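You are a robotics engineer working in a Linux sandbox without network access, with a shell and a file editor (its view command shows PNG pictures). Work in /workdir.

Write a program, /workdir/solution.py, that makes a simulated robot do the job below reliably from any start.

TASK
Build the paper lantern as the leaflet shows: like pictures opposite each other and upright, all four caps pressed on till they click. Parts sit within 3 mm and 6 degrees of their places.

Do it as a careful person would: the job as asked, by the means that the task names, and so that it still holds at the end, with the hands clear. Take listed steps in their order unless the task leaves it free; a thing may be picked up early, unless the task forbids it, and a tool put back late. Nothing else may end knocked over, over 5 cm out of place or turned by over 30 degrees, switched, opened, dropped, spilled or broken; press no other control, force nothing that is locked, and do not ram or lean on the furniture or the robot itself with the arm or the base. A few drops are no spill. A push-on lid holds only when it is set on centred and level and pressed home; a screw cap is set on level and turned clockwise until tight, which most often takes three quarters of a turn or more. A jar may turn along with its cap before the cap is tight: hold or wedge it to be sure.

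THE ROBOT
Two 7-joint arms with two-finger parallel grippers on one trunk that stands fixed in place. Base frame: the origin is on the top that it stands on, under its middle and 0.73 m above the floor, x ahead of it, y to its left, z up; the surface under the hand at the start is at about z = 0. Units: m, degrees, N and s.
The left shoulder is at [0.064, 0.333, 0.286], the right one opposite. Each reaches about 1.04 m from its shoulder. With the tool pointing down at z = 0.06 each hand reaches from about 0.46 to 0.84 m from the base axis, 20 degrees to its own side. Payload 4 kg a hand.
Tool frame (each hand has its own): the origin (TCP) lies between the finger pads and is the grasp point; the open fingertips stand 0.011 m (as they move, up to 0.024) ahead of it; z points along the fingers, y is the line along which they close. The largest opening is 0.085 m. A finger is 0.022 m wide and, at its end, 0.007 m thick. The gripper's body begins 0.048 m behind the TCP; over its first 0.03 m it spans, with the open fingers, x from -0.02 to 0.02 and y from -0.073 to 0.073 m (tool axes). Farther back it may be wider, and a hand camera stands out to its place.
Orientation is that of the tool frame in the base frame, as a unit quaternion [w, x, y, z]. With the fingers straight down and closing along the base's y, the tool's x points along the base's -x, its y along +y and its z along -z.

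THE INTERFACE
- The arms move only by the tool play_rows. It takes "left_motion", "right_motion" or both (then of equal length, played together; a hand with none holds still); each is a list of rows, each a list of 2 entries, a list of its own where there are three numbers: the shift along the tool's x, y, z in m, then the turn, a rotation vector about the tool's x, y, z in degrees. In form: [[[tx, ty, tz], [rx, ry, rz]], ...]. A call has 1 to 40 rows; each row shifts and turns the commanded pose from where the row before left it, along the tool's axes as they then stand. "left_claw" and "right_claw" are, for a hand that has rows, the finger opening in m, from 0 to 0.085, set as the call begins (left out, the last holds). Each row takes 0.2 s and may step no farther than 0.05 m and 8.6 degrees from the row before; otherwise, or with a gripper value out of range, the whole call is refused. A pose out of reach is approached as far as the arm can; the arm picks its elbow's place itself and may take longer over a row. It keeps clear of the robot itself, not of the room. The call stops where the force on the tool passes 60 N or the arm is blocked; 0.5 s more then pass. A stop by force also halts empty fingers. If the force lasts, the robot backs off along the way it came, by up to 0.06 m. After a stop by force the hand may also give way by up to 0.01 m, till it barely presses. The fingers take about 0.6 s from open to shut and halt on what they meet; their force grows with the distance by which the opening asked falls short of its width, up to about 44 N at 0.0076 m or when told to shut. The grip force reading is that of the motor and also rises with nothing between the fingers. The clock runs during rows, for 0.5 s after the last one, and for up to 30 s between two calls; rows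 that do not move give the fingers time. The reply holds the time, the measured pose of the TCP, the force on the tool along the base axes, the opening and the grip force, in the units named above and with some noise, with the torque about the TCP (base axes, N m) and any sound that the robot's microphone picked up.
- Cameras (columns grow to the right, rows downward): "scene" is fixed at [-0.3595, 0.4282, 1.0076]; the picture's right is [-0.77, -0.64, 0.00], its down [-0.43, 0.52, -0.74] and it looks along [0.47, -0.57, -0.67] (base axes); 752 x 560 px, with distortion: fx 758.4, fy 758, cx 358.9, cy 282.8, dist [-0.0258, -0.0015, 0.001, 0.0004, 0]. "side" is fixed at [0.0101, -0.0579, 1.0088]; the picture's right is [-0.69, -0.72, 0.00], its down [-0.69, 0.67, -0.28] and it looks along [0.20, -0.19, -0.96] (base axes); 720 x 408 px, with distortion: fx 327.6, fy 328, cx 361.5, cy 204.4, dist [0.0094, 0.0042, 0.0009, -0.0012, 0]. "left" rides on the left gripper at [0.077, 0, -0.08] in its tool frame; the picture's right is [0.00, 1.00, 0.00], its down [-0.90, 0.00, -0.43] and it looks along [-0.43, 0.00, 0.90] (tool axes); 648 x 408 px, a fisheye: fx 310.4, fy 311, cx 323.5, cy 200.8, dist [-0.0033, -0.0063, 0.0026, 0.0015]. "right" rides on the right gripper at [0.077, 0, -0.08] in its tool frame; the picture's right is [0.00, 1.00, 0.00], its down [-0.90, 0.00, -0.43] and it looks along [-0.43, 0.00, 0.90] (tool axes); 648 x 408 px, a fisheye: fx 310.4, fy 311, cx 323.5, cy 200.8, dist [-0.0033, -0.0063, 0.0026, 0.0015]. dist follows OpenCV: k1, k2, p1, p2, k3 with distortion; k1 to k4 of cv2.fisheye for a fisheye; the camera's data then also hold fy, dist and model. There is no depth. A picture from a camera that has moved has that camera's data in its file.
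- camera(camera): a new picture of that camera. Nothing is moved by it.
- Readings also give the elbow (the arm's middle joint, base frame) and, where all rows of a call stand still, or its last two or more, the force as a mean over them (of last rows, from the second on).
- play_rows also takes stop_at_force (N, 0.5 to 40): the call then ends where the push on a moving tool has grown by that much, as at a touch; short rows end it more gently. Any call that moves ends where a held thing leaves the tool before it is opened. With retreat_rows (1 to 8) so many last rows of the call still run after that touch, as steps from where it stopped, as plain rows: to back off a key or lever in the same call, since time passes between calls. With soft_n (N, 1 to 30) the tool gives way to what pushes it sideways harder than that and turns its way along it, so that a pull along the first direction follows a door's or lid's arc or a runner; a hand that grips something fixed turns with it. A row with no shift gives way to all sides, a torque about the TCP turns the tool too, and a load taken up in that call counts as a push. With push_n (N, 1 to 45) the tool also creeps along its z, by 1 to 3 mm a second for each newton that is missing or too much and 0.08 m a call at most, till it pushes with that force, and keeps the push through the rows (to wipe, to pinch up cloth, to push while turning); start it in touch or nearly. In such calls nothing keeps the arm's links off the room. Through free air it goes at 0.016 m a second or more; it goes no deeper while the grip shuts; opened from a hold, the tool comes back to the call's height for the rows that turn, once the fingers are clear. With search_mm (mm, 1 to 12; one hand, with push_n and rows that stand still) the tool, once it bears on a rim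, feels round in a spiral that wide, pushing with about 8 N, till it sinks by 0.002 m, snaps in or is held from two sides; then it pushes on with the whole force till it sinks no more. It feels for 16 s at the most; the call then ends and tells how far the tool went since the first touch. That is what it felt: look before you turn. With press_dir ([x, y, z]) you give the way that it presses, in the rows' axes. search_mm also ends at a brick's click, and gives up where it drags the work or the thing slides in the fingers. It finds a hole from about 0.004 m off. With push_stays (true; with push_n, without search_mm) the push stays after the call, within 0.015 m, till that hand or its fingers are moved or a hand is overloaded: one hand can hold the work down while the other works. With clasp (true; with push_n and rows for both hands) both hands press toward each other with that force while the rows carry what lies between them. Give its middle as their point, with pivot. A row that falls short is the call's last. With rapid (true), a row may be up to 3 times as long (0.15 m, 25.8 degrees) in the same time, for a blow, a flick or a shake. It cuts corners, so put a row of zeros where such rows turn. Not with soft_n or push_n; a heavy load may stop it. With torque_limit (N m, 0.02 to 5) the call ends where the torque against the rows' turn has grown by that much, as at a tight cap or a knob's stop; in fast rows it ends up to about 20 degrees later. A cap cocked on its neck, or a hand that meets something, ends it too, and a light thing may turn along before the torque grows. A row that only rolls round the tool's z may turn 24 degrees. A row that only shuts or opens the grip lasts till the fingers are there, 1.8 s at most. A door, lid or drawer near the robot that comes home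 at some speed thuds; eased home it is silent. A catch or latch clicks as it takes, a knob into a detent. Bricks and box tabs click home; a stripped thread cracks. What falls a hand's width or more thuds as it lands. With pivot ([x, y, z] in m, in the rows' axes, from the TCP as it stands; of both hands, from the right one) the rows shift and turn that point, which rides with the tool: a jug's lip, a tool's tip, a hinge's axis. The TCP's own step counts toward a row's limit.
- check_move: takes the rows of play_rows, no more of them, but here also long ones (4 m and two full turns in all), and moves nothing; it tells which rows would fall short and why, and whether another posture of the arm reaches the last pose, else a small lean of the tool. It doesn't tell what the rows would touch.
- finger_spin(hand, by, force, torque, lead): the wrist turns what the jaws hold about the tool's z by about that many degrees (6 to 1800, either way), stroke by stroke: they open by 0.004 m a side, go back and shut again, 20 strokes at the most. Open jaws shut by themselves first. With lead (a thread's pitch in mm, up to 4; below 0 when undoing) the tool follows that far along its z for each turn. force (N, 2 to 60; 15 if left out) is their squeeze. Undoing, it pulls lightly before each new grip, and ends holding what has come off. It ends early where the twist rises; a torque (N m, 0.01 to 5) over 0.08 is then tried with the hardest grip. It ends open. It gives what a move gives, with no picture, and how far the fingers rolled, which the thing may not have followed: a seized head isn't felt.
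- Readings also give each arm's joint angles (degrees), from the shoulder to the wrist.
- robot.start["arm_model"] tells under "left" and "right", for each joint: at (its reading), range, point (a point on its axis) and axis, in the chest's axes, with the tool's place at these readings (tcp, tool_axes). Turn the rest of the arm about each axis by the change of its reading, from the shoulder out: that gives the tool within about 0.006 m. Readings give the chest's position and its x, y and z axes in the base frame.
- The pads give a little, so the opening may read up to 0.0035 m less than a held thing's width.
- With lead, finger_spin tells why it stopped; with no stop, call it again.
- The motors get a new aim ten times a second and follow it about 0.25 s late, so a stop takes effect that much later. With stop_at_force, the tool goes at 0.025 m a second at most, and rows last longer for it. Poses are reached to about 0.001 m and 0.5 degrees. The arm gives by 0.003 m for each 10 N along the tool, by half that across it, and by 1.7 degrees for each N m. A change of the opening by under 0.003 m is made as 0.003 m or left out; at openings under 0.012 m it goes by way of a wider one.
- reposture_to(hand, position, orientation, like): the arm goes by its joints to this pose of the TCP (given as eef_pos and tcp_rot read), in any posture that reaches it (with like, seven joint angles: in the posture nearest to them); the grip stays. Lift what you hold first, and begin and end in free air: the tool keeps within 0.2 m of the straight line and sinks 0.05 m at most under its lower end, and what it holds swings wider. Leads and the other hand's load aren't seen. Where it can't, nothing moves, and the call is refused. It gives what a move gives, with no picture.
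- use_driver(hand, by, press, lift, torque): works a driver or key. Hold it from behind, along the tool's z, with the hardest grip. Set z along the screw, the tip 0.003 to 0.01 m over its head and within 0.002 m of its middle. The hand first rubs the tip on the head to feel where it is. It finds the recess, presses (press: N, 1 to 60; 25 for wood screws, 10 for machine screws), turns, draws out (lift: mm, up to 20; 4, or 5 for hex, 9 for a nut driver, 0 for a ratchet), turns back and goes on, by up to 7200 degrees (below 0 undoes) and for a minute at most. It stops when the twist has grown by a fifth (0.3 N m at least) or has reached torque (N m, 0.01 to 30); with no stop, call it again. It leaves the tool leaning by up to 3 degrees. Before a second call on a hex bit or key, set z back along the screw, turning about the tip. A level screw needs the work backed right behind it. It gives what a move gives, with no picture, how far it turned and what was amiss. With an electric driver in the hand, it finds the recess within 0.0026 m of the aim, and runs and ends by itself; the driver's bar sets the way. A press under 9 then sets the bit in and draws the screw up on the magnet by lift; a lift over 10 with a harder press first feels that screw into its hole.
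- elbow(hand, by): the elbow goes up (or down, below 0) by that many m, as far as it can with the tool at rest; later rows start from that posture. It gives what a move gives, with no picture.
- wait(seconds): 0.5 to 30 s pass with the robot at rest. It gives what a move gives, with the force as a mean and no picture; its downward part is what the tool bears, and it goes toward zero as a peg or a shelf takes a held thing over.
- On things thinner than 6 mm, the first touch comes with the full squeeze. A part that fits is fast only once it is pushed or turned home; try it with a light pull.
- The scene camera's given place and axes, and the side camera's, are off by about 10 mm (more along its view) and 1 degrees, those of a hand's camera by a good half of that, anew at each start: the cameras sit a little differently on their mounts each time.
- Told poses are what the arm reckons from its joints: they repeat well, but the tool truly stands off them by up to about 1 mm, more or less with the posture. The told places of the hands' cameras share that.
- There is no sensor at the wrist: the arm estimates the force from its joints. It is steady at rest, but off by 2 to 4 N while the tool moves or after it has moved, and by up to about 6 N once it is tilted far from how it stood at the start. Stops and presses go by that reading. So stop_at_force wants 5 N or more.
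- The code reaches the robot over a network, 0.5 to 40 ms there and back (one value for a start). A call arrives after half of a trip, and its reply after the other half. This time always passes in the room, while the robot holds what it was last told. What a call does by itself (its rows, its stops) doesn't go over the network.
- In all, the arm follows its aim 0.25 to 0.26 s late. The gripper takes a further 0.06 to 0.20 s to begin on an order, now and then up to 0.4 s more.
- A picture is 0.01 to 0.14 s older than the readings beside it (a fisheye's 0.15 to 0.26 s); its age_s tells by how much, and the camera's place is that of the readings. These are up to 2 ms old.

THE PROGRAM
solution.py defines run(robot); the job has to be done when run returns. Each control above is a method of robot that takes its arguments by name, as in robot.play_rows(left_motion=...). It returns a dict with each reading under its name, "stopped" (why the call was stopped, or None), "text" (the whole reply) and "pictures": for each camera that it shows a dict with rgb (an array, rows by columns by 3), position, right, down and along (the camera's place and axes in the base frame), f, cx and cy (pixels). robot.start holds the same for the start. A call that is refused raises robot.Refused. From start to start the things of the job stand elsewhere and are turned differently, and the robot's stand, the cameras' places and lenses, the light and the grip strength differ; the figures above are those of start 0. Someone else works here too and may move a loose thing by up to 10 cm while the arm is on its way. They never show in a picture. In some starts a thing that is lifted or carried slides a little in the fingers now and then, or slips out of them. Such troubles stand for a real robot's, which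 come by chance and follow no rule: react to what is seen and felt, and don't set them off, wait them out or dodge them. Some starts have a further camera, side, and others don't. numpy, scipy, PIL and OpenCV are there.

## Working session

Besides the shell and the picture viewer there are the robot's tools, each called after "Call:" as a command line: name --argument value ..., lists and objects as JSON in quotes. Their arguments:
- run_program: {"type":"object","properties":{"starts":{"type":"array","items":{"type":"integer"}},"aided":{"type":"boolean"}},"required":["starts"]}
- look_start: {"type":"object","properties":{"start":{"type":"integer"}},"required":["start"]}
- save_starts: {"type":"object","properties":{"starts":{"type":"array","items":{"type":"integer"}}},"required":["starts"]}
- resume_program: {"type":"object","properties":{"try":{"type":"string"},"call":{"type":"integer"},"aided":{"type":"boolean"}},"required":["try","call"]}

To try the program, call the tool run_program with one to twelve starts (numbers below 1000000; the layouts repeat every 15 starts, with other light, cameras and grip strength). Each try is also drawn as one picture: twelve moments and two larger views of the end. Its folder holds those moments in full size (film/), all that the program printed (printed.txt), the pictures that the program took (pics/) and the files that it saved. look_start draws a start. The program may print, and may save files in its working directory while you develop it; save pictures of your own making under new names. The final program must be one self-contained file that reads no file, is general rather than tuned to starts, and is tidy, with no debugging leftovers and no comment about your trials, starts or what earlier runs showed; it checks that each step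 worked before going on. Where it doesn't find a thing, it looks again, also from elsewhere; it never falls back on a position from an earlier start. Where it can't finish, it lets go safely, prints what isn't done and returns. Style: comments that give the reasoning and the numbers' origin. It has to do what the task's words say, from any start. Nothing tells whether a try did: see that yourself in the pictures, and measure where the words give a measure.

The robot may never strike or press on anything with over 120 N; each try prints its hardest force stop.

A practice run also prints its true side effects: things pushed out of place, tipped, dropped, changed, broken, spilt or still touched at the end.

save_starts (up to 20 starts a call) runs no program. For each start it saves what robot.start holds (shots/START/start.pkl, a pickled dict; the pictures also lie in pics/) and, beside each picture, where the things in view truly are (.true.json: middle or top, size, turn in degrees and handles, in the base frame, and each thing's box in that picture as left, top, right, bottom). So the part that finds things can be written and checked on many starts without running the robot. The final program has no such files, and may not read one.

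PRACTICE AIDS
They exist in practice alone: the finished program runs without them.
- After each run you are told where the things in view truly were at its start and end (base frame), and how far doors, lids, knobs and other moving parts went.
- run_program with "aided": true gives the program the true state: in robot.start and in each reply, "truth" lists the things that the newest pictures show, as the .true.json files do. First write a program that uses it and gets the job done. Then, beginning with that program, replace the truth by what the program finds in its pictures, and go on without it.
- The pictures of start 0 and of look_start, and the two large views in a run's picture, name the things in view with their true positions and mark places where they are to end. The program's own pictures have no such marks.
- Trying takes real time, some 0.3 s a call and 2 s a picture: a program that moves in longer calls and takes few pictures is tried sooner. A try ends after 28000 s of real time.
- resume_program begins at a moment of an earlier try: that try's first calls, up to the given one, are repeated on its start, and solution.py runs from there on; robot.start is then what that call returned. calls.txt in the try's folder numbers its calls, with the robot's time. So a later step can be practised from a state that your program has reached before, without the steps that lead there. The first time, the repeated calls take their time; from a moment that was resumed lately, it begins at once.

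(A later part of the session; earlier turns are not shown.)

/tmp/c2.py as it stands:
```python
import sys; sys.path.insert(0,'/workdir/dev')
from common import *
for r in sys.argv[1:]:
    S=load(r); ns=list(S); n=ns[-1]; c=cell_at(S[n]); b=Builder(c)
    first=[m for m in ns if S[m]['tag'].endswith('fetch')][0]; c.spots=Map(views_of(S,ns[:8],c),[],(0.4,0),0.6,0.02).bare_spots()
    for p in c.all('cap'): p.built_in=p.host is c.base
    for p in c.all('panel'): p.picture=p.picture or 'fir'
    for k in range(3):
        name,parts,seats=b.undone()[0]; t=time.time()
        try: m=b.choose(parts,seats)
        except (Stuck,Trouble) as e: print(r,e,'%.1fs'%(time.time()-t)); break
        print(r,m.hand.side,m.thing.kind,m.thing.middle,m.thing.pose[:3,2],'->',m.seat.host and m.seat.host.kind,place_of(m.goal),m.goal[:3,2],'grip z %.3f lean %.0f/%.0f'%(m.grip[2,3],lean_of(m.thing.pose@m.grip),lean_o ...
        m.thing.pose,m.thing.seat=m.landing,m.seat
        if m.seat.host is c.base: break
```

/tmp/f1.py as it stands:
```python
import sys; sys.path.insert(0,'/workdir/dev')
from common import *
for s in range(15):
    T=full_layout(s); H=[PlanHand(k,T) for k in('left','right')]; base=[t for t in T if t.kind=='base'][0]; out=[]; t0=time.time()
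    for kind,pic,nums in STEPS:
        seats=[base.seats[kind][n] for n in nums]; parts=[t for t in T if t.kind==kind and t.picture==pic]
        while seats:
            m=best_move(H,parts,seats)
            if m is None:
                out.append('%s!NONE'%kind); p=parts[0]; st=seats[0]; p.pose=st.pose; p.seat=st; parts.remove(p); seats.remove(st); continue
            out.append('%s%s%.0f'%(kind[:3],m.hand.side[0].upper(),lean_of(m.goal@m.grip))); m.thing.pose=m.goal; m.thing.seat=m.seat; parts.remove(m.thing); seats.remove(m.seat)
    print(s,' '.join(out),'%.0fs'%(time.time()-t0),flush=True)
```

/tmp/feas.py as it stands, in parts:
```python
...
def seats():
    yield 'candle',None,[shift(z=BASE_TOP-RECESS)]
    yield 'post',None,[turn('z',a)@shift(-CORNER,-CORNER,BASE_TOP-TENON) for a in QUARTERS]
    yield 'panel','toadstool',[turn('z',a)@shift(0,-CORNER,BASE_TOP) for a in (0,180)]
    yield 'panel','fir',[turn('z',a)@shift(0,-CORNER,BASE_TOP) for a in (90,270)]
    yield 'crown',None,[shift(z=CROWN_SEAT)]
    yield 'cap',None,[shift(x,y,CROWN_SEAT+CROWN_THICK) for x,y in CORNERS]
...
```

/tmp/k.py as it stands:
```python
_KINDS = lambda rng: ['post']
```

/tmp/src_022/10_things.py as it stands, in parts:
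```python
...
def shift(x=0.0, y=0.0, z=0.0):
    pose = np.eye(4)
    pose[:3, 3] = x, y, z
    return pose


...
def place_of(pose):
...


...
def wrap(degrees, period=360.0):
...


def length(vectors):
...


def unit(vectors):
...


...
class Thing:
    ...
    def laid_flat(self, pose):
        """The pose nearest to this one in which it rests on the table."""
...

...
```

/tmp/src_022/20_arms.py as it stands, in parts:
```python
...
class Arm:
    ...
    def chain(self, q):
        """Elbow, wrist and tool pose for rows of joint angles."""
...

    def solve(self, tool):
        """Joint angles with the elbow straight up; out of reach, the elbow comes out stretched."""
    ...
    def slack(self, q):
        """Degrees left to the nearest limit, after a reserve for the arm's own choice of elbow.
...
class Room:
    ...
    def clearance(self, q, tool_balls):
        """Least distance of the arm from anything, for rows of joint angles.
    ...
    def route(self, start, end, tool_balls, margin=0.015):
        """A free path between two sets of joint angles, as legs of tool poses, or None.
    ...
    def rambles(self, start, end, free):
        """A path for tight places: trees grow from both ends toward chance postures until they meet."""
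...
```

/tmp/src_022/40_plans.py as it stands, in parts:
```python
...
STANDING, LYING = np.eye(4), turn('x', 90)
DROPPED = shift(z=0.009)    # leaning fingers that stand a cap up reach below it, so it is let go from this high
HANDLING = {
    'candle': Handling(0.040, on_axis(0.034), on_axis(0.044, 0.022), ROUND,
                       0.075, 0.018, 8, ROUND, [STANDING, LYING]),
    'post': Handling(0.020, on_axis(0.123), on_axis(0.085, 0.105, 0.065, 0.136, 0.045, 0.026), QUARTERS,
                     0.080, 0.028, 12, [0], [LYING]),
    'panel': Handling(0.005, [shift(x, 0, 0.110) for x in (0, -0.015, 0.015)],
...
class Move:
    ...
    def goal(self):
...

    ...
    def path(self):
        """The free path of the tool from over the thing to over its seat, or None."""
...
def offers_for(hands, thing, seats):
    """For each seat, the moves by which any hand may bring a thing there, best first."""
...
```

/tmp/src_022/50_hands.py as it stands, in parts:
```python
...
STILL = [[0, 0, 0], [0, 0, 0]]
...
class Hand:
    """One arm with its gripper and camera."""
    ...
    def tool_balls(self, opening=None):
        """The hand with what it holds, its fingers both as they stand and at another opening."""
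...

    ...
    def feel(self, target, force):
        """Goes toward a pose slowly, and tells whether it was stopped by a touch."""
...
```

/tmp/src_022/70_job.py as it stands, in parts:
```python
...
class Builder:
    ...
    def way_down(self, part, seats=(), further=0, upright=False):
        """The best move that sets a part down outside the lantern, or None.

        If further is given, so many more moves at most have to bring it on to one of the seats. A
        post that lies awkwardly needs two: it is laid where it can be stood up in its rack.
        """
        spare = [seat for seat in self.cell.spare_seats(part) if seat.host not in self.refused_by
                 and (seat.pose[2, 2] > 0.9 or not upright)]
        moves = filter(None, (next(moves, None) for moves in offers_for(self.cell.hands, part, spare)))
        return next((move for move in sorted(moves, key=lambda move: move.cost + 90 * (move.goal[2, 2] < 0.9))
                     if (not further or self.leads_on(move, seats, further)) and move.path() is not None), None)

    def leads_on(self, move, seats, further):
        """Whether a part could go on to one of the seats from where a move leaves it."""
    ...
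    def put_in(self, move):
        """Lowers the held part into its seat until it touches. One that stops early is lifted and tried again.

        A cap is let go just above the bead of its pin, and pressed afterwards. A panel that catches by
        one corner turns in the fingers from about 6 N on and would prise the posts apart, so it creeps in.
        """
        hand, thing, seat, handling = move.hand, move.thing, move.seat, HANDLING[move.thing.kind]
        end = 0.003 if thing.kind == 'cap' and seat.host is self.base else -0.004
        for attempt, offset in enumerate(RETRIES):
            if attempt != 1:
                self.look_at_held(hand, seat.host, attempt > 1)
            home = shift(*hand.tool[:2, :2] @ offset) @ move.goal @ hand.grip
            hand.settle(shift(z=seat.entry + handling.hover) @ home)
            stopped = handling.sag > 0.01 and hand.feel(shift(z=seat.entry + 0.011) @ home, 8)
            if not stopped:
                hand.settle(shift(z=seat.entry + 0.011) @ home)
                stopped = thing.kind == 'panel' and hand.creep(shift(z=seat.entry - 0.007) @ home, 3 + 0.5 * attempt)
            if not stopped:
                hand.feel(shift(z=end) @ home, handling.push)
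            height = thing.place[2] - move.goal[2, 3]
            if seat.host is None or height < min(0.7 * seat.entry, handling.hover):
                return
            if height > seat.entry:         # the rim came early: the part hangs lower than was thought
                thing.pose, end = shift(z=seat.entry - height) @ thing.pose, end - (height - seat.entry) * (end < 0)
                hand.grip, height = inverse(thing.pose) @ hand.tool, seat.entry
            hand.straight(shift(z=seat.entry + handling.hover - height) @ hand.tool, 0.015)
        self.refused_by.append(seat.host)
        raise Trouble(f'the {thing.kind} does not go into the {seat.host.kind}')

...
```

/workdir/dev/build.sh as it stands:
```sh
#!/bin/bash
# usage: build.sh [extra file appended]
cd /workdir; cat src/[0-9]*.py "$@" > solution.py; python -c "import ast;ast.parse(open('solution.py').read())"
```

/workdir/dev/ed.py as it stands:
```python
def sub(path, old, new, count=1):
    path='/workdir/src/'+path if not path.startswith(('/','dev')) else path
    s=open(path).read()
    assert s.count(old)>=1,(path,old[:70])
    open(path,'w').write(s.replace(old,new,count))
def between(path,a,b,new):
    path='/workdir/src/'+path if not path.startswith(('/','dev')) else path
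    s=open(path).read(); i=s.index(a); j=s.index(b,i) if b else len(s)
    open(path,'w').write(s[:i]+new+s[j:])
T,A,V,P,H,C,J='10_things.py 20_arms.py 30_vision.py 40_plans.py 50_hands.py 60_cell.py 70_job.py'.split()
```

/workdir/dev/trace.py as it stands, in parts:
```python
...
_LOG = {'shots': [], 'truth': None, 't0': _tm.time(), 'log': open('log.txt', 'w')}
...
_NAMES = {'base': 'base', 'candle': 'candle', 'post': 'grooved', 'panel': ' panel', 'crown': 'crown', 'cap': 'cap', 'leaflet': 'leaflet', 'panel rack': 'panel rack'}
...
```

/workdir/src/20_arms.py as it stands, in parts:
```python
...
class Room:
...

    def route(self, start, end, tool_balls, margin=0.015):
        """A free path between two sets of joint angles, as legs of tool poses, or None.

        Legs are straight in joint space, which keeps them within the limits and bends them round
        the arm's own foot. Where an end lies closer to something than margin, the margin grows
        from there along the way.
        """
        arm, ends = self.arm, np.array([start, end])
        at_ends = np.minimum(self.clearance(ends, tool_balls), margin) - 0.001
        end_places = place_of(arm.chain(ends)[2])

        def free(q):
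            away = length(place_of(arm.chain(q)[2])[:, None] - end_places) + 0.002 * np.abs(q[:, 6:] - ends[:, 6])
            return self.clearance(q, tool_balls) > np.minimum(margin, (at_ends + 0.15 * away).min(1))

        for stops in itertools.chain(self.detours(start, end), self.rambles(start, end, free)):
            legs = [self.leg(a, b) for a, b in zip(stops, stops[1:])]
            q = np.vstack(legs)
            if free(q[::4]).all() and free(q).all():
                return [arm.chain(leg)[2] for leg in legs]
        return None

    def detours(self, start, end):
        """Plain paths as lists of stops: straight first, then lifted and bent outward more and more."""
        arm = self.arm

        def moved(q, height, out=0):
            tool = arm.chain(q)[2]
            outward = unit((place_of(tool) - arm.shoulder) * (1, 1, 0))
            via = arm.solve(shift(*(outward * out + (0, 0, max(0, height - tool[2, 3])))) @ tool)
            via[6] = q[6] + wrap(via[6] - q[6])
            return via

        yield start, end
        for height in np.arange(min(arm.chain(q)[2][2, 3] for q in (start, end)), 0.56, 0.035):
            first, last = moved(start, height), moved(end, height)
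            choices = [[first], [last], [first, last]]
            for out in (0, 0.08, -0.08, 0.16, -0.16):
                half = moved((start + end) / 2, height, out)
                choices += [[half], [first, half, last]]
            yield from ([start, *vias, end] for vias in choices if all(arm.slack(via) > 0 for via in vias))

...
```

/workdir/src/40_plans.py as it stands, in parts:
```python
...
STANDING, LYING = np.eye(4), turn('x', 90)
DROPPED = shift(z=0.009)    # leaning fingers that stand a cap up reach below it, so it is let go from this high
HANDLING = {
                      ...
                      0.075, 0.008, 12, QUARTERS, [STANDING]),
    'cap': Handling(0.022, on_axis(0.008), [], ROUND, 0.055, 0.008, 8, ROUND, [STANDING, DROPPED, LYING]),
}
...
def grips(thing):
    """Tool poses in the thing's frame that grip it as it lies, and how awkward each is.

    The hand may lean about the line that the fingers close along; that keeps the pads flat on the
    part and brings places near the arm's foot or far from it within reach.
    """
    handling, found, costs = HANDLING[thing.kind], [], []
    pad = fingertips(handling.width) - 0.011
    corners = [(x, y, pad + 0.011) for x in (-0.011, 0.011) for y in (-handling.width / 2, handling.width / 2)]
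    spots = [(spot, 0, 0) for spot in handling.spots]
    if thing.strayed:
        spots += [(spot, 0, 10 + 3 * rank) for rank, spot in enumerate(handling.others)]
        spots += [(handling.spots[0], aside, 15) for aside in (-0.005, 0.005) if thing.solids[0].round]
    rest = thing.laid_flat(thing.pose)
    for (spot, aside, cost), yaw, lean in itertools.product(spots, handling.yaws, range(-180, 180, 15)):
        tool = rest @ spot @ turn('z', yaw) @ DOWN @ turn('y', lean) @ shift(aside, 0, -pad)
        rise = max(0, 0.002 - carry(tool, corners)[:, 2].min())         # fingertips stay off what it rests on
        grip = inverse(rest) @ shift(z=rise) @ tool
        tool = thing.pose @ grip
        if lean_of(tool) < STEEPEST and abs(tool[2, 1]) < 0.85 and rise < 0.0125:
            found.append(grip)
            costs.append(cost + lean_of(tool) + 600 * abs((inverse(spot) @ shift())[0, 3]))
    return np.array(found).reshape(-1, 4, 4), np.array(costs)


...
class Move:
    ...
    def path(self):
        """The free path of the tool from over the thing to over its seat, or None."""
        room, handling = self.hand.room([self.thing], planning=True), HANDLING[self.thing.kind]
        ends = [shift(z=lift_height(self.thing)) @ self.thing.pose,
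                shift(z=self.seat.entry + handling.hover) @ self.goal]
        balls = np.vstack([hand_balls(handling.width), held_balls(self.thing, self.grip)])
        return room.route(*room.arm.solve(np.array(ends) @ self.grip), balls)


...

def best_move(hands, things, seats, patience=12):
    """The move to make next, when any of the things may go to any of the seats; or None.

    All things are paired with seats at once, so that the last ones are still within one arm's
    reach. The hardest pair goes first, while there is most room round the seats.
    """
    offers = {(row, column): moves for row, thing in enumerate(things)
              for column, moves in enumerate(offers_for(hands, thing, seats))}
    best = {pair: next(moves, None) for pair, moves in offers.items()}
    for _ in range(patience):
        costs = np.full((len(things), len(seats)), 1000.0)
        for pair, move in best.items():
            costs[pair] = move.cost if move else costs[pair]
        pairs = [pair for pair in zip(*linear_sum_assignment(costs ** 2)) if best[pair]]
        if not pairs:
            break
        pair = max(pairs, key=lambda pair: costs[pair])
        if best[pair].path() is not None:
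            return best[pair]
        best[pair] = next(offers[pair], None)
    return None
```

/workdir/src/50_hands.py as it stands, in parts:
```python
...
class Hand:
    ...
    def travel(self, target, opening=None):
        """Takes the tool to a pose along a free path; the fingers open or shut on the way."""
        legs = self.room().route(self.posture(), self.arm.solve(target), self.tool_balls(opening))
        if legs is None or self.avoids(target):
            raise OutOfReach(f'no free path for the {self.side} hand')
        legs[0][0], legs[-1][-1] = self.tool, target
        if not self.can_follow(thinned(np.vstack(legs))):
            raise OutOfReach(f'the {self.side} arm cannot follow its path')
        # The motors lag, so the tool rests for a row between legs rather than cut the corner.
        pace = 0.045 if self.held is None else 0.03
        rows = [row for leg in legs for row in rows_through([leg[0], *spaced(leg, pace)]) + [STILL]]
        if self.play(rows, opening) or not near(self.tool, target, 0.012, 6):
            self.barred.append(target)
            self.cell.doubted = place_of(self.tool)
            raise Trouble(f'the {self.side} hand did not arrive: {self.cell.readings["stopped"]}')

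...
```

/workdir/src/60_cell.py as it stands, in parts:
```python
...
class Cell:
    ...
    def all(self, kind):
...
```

Call:
resume_program --try "024_start3" --call 184 --aided true

```text
start 3: the program crashed; ended at 383 s after 92 calls; force stops 1, the hardest at 64 N; side effects: none; picture: runs/025_start3/film.png
truly, at the start (base frame, m): lantern base middle [0.468, 0.016, 0.013], turned 157.0 degrees; battery candle middle [0.621, -0.165, 0.036], turned -122.0 degrees; grooved post middle [0.37, 0.16, 0.095], turned 90.0 degrees; grooved post middle [0.37, 0.21, 0.095], turned -180.0 degrees; grooved post middle [0.37, 0.26, 0.095], turned 90.0 degrees; grooved post middle [0.37, 0.31, 0.095], turned 0.0 degrees; toadstool panel middle [0.506, -0.322, 0.071], turned 57.0 degrees; fir panel middle [0.468, -0.297, 0.071], turned 57.0 degrees; toadstool panel middle [0.393, -0.249, 0.071], turned 57.0 degrees; fir panel middle [0.431, -0.273, 0.071], turned 57.0 degrees; crown frame middle [0.51, 0.35, 0.006], turned 96.0 degrees; post cap middle [0.639, 0.172, 0.011], turned 50.0 degrees; post cap middle [0.618, -0.009, 0.011], turned 107.0 degrees; post cap middle [0.409, -0.129, 0.011], turned -164.0 degrees; post cap middle [0.636, 0.055, 0.011], turned 165.0 degrees; panel rack middle [0.451, -0.286, 0.014], turned 57.0 degrees
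truly, at the end (base frame, m): lantern base middle [0.468, 0.016, 0.013], turned 157.0 degrees; battery candle middle [0.629, -0.17, 0.036], turned -122.0 degrees; grooved post middle [0.37, 0.16, 0.095], turned 90.0 degrees; grooved post middle [0.37, 0.21, 0.095], turned -180.0 degrees; grooved post middle [0.37, 0.26, 0.095], turned 90.0 degrees; grooved post middle [0.37, 0.31, 0.095], turned 0.0 degrees; toadstool panel middle [0.533, -0.162, 0.003], turned -4.0 degrees; fir panel middle [0.467, -0.297, 0.071], turned 57.0 degrees; toadstool panel middle [0.392, -0.248, 0.071], turned 57.0 degrees; fir panel middle [0.43, -0.272, 0.071], turned 57.0 degrees; crown frame middle [0.51, 0.35, 0.006], turned 96.0 degrees; post cap middle [0.639, 0.172, 0.011], turned 50.0 degrees; post cap middle [0.618, -0.009, 0.011], turned 107.0 degrees; post cap middle [0.409, -0.129, 0.011], turned -164.0 degrees; post cap middle [0.636, 0.055, 0.011], turned 165.0 degrees; panel rack middle [0.448, -0.285, 0.014], turned 57.0 degrees
                                                                                                                                                                                                                                                                                                                                                                                                                                                                                                                                                                                                                                                                                                                                                                                                                                                                                                                                                                                                                                                                                                                                                                                                                                                                                                                                                                                                           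                                                                                                                                                               
Traceback (most recent call last):
  File "solution.py", line 2220, in run
    try: _run(_LOG['spy'])
         ~~~~^^^^^^^^^^^^^
  File "solution.py", line 2268, in _run
    hand.settle(shift(z=0.003) @ tool); hand.play([STILL] * 3, 0.07); hand.settle(tool); hand.steady_look()
    ~~~~~~~~~~~^^^^^^^^^^^^^^^^^^^^^^^
  File "solution.py", line 1270, in settle
    self.straight(target, 0.015)
    ~~~~~~~~~~~~~^^^^^^^^^^^^^^^
  File "solution.py", line 1264, in straight
    raise Trouble(f'the {self.side} hand was stopped: {self.cell.readings["stopped"]}')
<run_path>.Trouble: the right hand was stopped: stopped in row 2 (right hand): the force on the tool passed its limit at 64 N (the readings are from after the stop); the commanded pose is now the measured one
```

```bash
cd /workdir && grep -v "^END\|^    \[" runs/025_start3/printed.txt | head -12 | cut -c1-200; grep "creep" runs/025_start3/log.txt | cut -c1-130 | awk '{print $1,$(NF-13),$(NF-12),$(NF-11),$(NF-10),$(NF-9),$(NF-8),$(NF-7),$(NF-6),$(NF-5),$(NF-4),$(NF-3)}' | head -30; ls runs/025_start3/pics | head -30
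```

```text
table -0.0013395512802831973 [-0.1, -0.8, 6.0]
bar 0.004060448719716805 [0.0, -1.3, 3.3]
paper 0.004060448719716805 [-0.3, -2.6, 3.2]
[([0.534, -0.155, 0.003], -4.0, 90)]
pushed [([0.534, -0.159, 0.003], -4.0, 90)]
raised [([0.533, -0.162, 0.003], -4.0, 90)]
  [88] t=383.4 play_rows stopped in row 2 (right hand): the force on the tool passed  ['stops so far: 1, the hardest at 64 N'] [0.5814, -0.1165, 0.0397] F [0.4, -2.0, -2.2] 0.086 0.0
real time 113 s, cpu 3 s
                                                                                                                                                                                                        
Traceback (most recent call last):
8 0.0352] lean 0.3 yaw 175.9 F [1.0, 0.3, -0.1] op 0.0
9 0.0342] lean 0.4 yaw 175.9 F [1.3, -1.0, 0.0] op 0.0
10 0.0332] lean 0.4 yaw 175.9 F [0.8, -1.3, 0.4] op 0.0
11 0.0308] lean 0.4 yaw 175.9 F [0.5, -1.4, 0.3] op 0.0
12 0.0298] lean 0.4 yaw 175.9 F [1.2, -0.4, 0.1] op 0.0
13 0.029] lean 0.4 yaw 175.9 F [1.1, -0.3, 1.2] op 0.0
14 0.0278] lean 0.4 yaw 175.9 F [0.4, 0.3, 1.3] op 0.0
15 0.0264] lean 0.4 yaw 175.9 F [0.7, -0.1, 1.2] op 0.0
16 0.0239] lean 0.4 yaw 175.9 F [0.9, -0.7, 1.5] op 0.0
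17 0.0236] lean 0.4 yaw 175.9 F [1.0, -0.1, 3.2] op 0.0
18 0.0236] lean 0.3 yaw 175.9 F [-0.1, -0.8, 6.0] op 0.0
24 0.0358] lean 0.3 yaw 176.2 F [-1.7, 1.1, 0.1] op 0.0
25 0.0337] lean 0.3 yaw 176.2 F [-0.5, 0.0, -1.1] op 0.0
26 -0.0916, 0.0326] lean 0.3 yaw 176.2 F [-1.4, -0.1, -0.5] op
27 -0.0914, 0.0305] lean 0.3 yaw 176.2 F [-0.3, -0.2, -0.6] op
28 0.0294] lean 0.3 yaw 176.2 F [-0.1, 0.2, -1.6] op 0.0
29 0.0289] lean 0.3 yaw 176.2 F [-0.1, 0.0, 1.4] op 0.0
30 0.029] lean 0.2 yaw 176.2 F [0.0, -1.3, 3.3] op 0.0
36 [0.5359, -0.1414, 0.0352] lean 0.5 yaw 175.9 F [1.0, -1.1, -1.1]
37 -0.1414, 0.034] lean 0.5 yaw 175.9 F [0.9, -1.1, -2.0] op
38 [0.5359, -0.1413, 0.0318] lean 0.5 yaw 175.9 F [0.7, -1.6, -2.1]
39 -0.141, 0.0305] lean 0.5 yaw 175.9 F [1.5, -1.1, -1.8] op
40 -0.1405, 0.029] lean 0.1 yaw 175.9 F [0.7, -2.1, -1.5] op
41 -0.1404, 0.029] lean 0.1 yaw 175.9 F [0.6, -2.1, 1.2] op
42 -0.1404, 0.029] lean 0.1 yaw 175.9 F [-0.3, -2.6, 3.2] op
48 -0.0753, 0.0379] lean 0.3 yaw 176.1 F [0.3, 1.8, 0.4] op
49 -0.0755, 0.0362] lean 0.3 yaw 176.1 F [0.9, 1.4, 0.1] op
50 0.035] lean 0.3 yaw 176.1 F [1.1, 0.8, 0.6] op 0.0
51 -0.0753, 0.0338] lean 0.3 yaw 176.1 F [0.7, 0.2, -0.1] op
52 0.0329] lean 0.3 yaw 176.1 F [0.8, 0.2, 0.2] op 0.0
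216_right.json
216_right.png
263_scene.json
263_scene.png
287_scene.json
287_scene.png
289_scene.json
289_scene.png
291_right.json
291_right.png
296_right.json
296_right.png
303_right.json
303_right.png
308_right.json
308_right.png
313_scene.json
313_scene.png
```

```bash
cd /workdir && python - <<'E'
import sys; sys.path.insert(0,'dev')
from ed import *
# caps: grips as it lies, set-downs that end at the first touch
sub(P,"DROPPED = shift(z=0.009)    # leaning fingers that stand a cap up reach below it, so it is let go from this high",
      "DROPPED = shift(z=0.009)    # leaning fingers may reach below a cap, which is then let go from up to this high")
sub(P,"[STANDING, DROPPED, LYING]),","[DROPPED, DROPPED @ LYING]),")
sub(P,"    rest = thing.laid_flat(thing.pose)\n","    rest = shift(z=-thing.lowest) @ thing.pose if thing.kind == 'cap' else thing.laid_flat(thing.pose)\n")
sub(J,"        end = 0.003 if thing.kind == 'cap' and seat.host is self.base else -0.004\n",
"""        end = 0.003 if thing.kind == 'cap' and seat.host is self.base else (move.landing - move.goal)[2, 3] - 0.004
""")
sub(J,"""            if not stopped:
                hand.feel(shift(z=end)""","""            if not stopped:
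                hand.feel(shift(z=end)""")
# low carry
sub(A,"""    def route(self, start, end, tool_balls, margin=0.015):
        \"\"\"A free path between two sets of joint angles, as legs of tool poses, or None.
""","""    def route(self, start, end, tool_balls, loaded, margin=0.015):
        \"\"\"A free path between two sets of joint angles, as legs of tool poses, or None.
""")
sub(A,"""        for stops in itertools.chain(self.detours(start, end), self.rambles(start, end, free)):
""","""        for stops in itertools.chain(self.low_ways(start, end, tool_balls) if loaded else (),
                                     self.detours(start, end), self.rambles(start, end, free)):
""")
between(A,"    def detours(self","        yield start, end","""    def moved(self, q, height, out=0):
        \"\"\"The posture with the tool at another height, and farther from the shoulder by out.\"\"\"
        tool = self.arm.chain(q)[2]
        outward = unit((place_of(tool) - self.arm.shoulder) * (1, 1, 0))
        via = self.arm.solve(shift(*(outward * out + (0, 0, height - tool[2, 3]))) @ tool)
        via[6] = q[6] + wrap(via[6] - q[6])
        return via

    def low_ways(self, start, end, tool_balls):
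        \"\"\"A load that has to go up goes along first and rises last, so that it does not fall far if it falls.\"\"\"
        low, high = self.arm.chain([start, end])[2][:, 2, 3]
        for share, lift in itertools.product((0.8, 0.65, 0.5, 0.35), (0.025, 0.05)) if high > low + 0.1 else ():
            vias = np.array([self.moved(start + share * (end - start), height) for height in (low + lift, high)])
            if (self.arm.slack(vias) > 0).all() and self.clearance(vias.mean(0), tool_balls) > 0.03:
                yield start, self.moved(start, low + lift), *vias, end

    def detours(self, start, end):
        \"\"\"Plain paths as lists of stops: straight first, then lifted and bent outward more and more.\"\"\"
        arm = self.arm

        def moved(q, height, out=0):
            return self.moved(q, max(height, arm.chain(q)[2][2, 3]), out)

""")
sub(H,"self.arm.solve(target), self.tool_balls(opening))","self.arm.solve(target), self.tool_balls(opening),\n                                 self.held is not None)")
sub(P,"@ self.grip), balls)\n","@ self.grip), balls, True)\n")
between(P,"    offers = {(row, column)",None,'''    offers = {(row, column): moves for row, thing in enumerate(things)
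              for column, moves in enumerate(offers_for(hands, thing, seats))}
    pools, free = {pair: list(itertools.islice(moves, 1)) for pair, moves in offers.items()}, []
    for _ in range(patience):
        best = {pair: min(pool, key=lambda move: move.cost) for pair, pool in pools.items() if pool}
        costs = np.full((len(things), len(seats)), 1000.0)
        for pair, move in best.items():
            costs[pair] = move.cost
        pairs = [pair for pair in zip(*linear_sum_assignment(costs ** 2)) if pair in best]
        if not pairs:
            break
        pair = max(pairs, key=lambda pair: costs[pair])
        move = best[pair]
        if move in free:
            return move
        if (legs := move.path()) is None:
            pools[pair].remove(move)
        else:
            free.append(move)
            move.cost += 200 * max(0, roundabout(legs) - 0.1)
        pools[pair] += itertools.islice(offers[pair], 1)
    return min(free, key=lambda move: move.cost, default=None)
''')
sub(P,"def best_move(",'''def roundabout(legs):
    """How much longer a path is than one straight up and straight across."""
    places = place_of(np.vstack(legs))
    across = places[-1] - places[0]
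    return length(np.diff(places, axis=0)).sum() - length(across[:2]) - abs(across[2])


def best_move(''')
sub(P,"    reach. The hardest pair goes first, while there is most room round the seats.\n","    reach. The hardest pair goes first, while there is most room round the seats. A long way round\n    counts against a move, as a part is at risk for as long as it is carried.\n")
E
dev/build.sh; sed -i "s|out.append('%s%s%.0f'%(kind\[:3\],m.hand.side\[0\].upper(),lean_of(m.goal@m.grip)))|L=m.path(); Z=np.vstack(L)[:,2,3]; out.append('%s%s%.0f/%d/%.0f/%.0f'%(kind[:3],m.hand.side[0].upper(),lean_of(m.goal@m.grip),len(L),100*roundabout(L),100*(Z.max()-max(Z[0],Z[-1]))))|" /tmp/f1.py; OPENBLAS_NUM_THREADS=1 python /tmp/f1.py; OPENBLAS_NUM_THREADS=1 python /tmp/c2.py 023_start37
```

```text
0 canL0/2/2/2 posR0/2/4/3 posR0/3/16/7 posR0/3/8/3 posR0/2/16/10 panL0/4/0/0 panL0/2/-7/1 panL0/2/4/0 panL0/2/6/5 croR15/3/16/4 capR45/2/7/4 capR30/4/1/3 capR30/3/3/0 capL15/3/8/4 39s
1 canL0/3/4/2 posR0/2/6/3 posR0/4/15/4 posR0/2/22/3 posR0/4/18/4 panR0/2/-2/0 panL0/4/2/1 panL0/2/-5/2 panR0/2/-4/0 croR15/3/13/4 capR15/2/-3/4 capL0/3/1/2 capL0/2/3/4 capR0/3/2/1 23s
2 canR0/2/2/2 posL0/2/7/3 posL0/2/4/3 posL0/4/15/4 posL0/2/8/3 panR0/2/-2/0 panL0/2/6/5 panL0/2/-4/1 panR0/2/15/2 croL0/3/3/3 capL15/3/1/1 capL0/3/1/0 capL0/3/1/1 capL0/3/2/2 22s
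3 canR0/3/4/2 posR0/2/9/3 posL0/2/4/4 posL15/2/10/7 posL0/4/21/9 panR0/4/5/0 panR0/2/2/1 panR0/2/-5/1 panR0/4/1/0 croL0/4/2/1 capR0/3/1/0 capL0/3/1/0 capL0/3/1/1 capL0/4/11/2 36s
4 canL15/2/8/5 posR45/3/11/3 posR15/2/4/3 posR15/3/12/3 posR0/4/35/14 panL0/2/-5/1 panL0/4/1/0 panL15/2/8/5 panL0/4/0/0 croR15/3/28/4 capR45/4/9/0 capR30/3/13/13 capL15/2/5/4 capL0/3/1/0 36s
5 canR0/2/2/2 posL0/3/7/3 posL0/2/4/3 posL0/4/14/5 posL0/2/1/2 panL0/2/8/8 panR0/2/0/1 panL0/2/1/0 panL0/2/1/1 croL0/2/-0/7 capL15/3/1/0 capR0/3/1/0 capL0/3/1/0 capR0/3/1/1 13s
6 canL0/3/4/2 posL0/2/0/2 posR0/2/4/3 posL0/4/12/5 posL0/3/8/4 panR0/2/-2/0 panR0/2/3/5 panR0/2/3/5 panR0/2/9/0 croR0/3/1/2 capR0/3/1/1 capR0/2/-3/2 capL0/3/1/1 capR0/3/1/1 11s
7 canR30/2/1/2 posL0/2/4/3 posR0/2/11/4 posL0/2/14/7 posL0/4/16/8 panL0/4/2/0 panR0/3/7/9 panR0/2/-4/5 panR0/4/0/0 croL0/2/13/14 capL15/3/1/0 capR0/3/1/2 capL0/2/-2/2 capR0/3/1/1 44s
8 canL0/3/4/2 posR30/4/54/14 posR15/3/8/3 posR0/3/18/4 posR0/3/14/4 panL0/2/6/5 panL0/2/11/0 panL15/2/-3/1 panL0/4/0/0 croR0/3/13/1 capR30/2/2/4 capL30/2/5/1 capR15/2/1/1 capL0/2/1/4 26s
9 canR0/3/4/2 posR0/2/7/3 posL0/2/5/3 posL0/2/4/4 posR0/2/2/3 panL0/2/3/0 panR0/2/7/0 panR0/2/-3/1 panR0/2/-2/1 croR0/3/3/2 capR15/3/1/1 capL0/3/1/0 capR0/2/-3/4 capR0/4/2/1 26s
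10 canL0/2/2/2 posR0/2/5/3 posR0/4/38/14 posR0/2/4/3 posR0/2/13/7 panL0/2/1/5 panR0/2/-2/0 panL0/2/-2/1 panL0/2/2/1 croR15/3/12/4 capR45/2/15/4 capR30/3/4/6 capL0/2/10/7 capL0/3/1/1 56s
11 canR0/2/1/2 posL0/2/7/4 posR0/2/3/3 posR0/2/9/3 posL0/2/4/3 panR0/4/0/0 panR0/2/11/8 panR0/2/9/0 panR0/2/0/1 croR0/3/2/1 capR15/3/7/2 capR0/3/2/1 capR0/3/1/1 capL0/3/1/1 20s
12 canR15/3/4/2 posR0/3/14/8 posR0/2/6/3 posR0/2/5/3 posR0/2/1/1 panL15/2/-2/0 panR0/2/3/1 panR0/5/-0/2 panR0/2/6/5 croR0/3/3/1 capL15/3/19/11 capL15/2/2/7 capR0/3/1/0 capL0/2/14/1 38s
13 canR0/3/4/2 posL0/2/6/3 posR0/2/2/3 posL0/2/4/3 posL0/2/5/3 panR0/2/-2/0 panR0/2/-4/0 panR0/2/4/0 panR0/2/10/0 croL0/4/9/1 capR0/2/-5/4 capL0/3/1/1 capR0/3/1/1 capR0/2/-3/4 12s
14 canR0/3/4/2 posL0/2/6/3 posL0/2/4/3 posL0/4/25/6 posL0/2/9/4 panR0/2/-1/0 panL0/2/19/0 panR0/4/0/0 panR0/2/-0/5 croL0/4/9/1 capL15/3/1/1 capL15/3/1/1 capR0/3/1/0 capR0/3/1/0 35s
023_start37 right cap [0.232 0.139 0.014] [ 0.027  0.588 -0.809] -> None [0.431 0.259 0.02 ] [ 1. -0.  0.] grip z -0.001 lean 24/30 22.6s
023_start37 left cap [0.442 0.259 0.011] [ 1. -0.  0.] -> None [ 0.139 -0.14   0.009] [0. 0. 1.] grip z 0.018 lean 45/45 4.7s
023_start37 left cap [ 0.139 -0.14   0.011] [0. 0. 1.] -> base [0.132 0.077 0.169] [0. 0. 1.] grip z 0.027 lean 0/0 0.8s
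```

```bash
cd /workdir && python - <<'E'
import sys; sys.path.insert(0,'dev')
from ed import *
sub(J,"""        return next((move for move in sorted(moves, key=lambda move: move.cost + 90 * (move.goal[2, 2] < 0.9))
                     if (not further or self.leads_on(move, seats, further)) and move.path() is not None), None)
""","""        moves = sorted(moves, key=lambda move: move.cost + 90 * (move.goal[2, 2] < 0.9)
                       + 150 * length(place_of(move.goal) - part.place))
        return next((move for move in moves
                     if (not further or self.leads_on(move, seats, further)) and move.path() is not None), None)
""")
E
cat > dev/drop.py <<'E'


# ===== development: let parts fall on purpose =====
import zlib as _zl
_DROP = {'rng': None, 'count': 0}
_play = Hand.play
def _dropping(self, rows, opening=None, **guards):
    if _DROP['rng'] is None:
        _DROP['rng'] = np.random.default_rng(_zl.crc32(str(self.cell.robot.start['left_joint angles']).encode() + self.cell.robot.start['pictures']['scene']['rgb'].tobytes()[:5000]))
    names = [_sys._getframe(i).f_code.co_name for i in (1, 2, 3)]
    if self.held is not None and names == ['travel', 'go', 'deliver'] and not self.held.strayed and _DROP['count'] < _MOST:
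        kind = self.held.kind
        if _DROP['rng'].uniform() < _CHANCE.get(kind, 0):
            k = int(_DROP['rng'].uniform(0.05, 0.9) * len(rows)); _DROP['count'] += 1
            _play(self, rows[:k]) if k else None
            print('NOTE dropping', kind, 'at', place_of(self.tool), 'call', _LOG['spy'].n)
            try: return _play(self, rows[k:k + 3] + [STILL] * 2, HANDLING[kind].width + 0.008)
            finally:
                _LOG['spy'].r.wait(seconds=2)
                print('NOTE lies', [(x['centre'], x['tilt']) for x in _LOG['spy'].r.camera(camera='scene').get('truth') or [] if _NAMES[kind] in x['name'] and 'rack' not in x['name'] and not any(length(t.middle - x['centre']) < 0.008 for t in self.cell.all(kind))])
    return _play(self, rows, opening, **guards)
Hand.play = _dropping
E
echo "_CHANCE, _MOST = {'cap': 0.9, 'crown': 0.4}, 5" > /tmp/k.py; dev/build.sh dev/trace.py dev/drop.py /tmp/k.py
```

```text
(no output)
```

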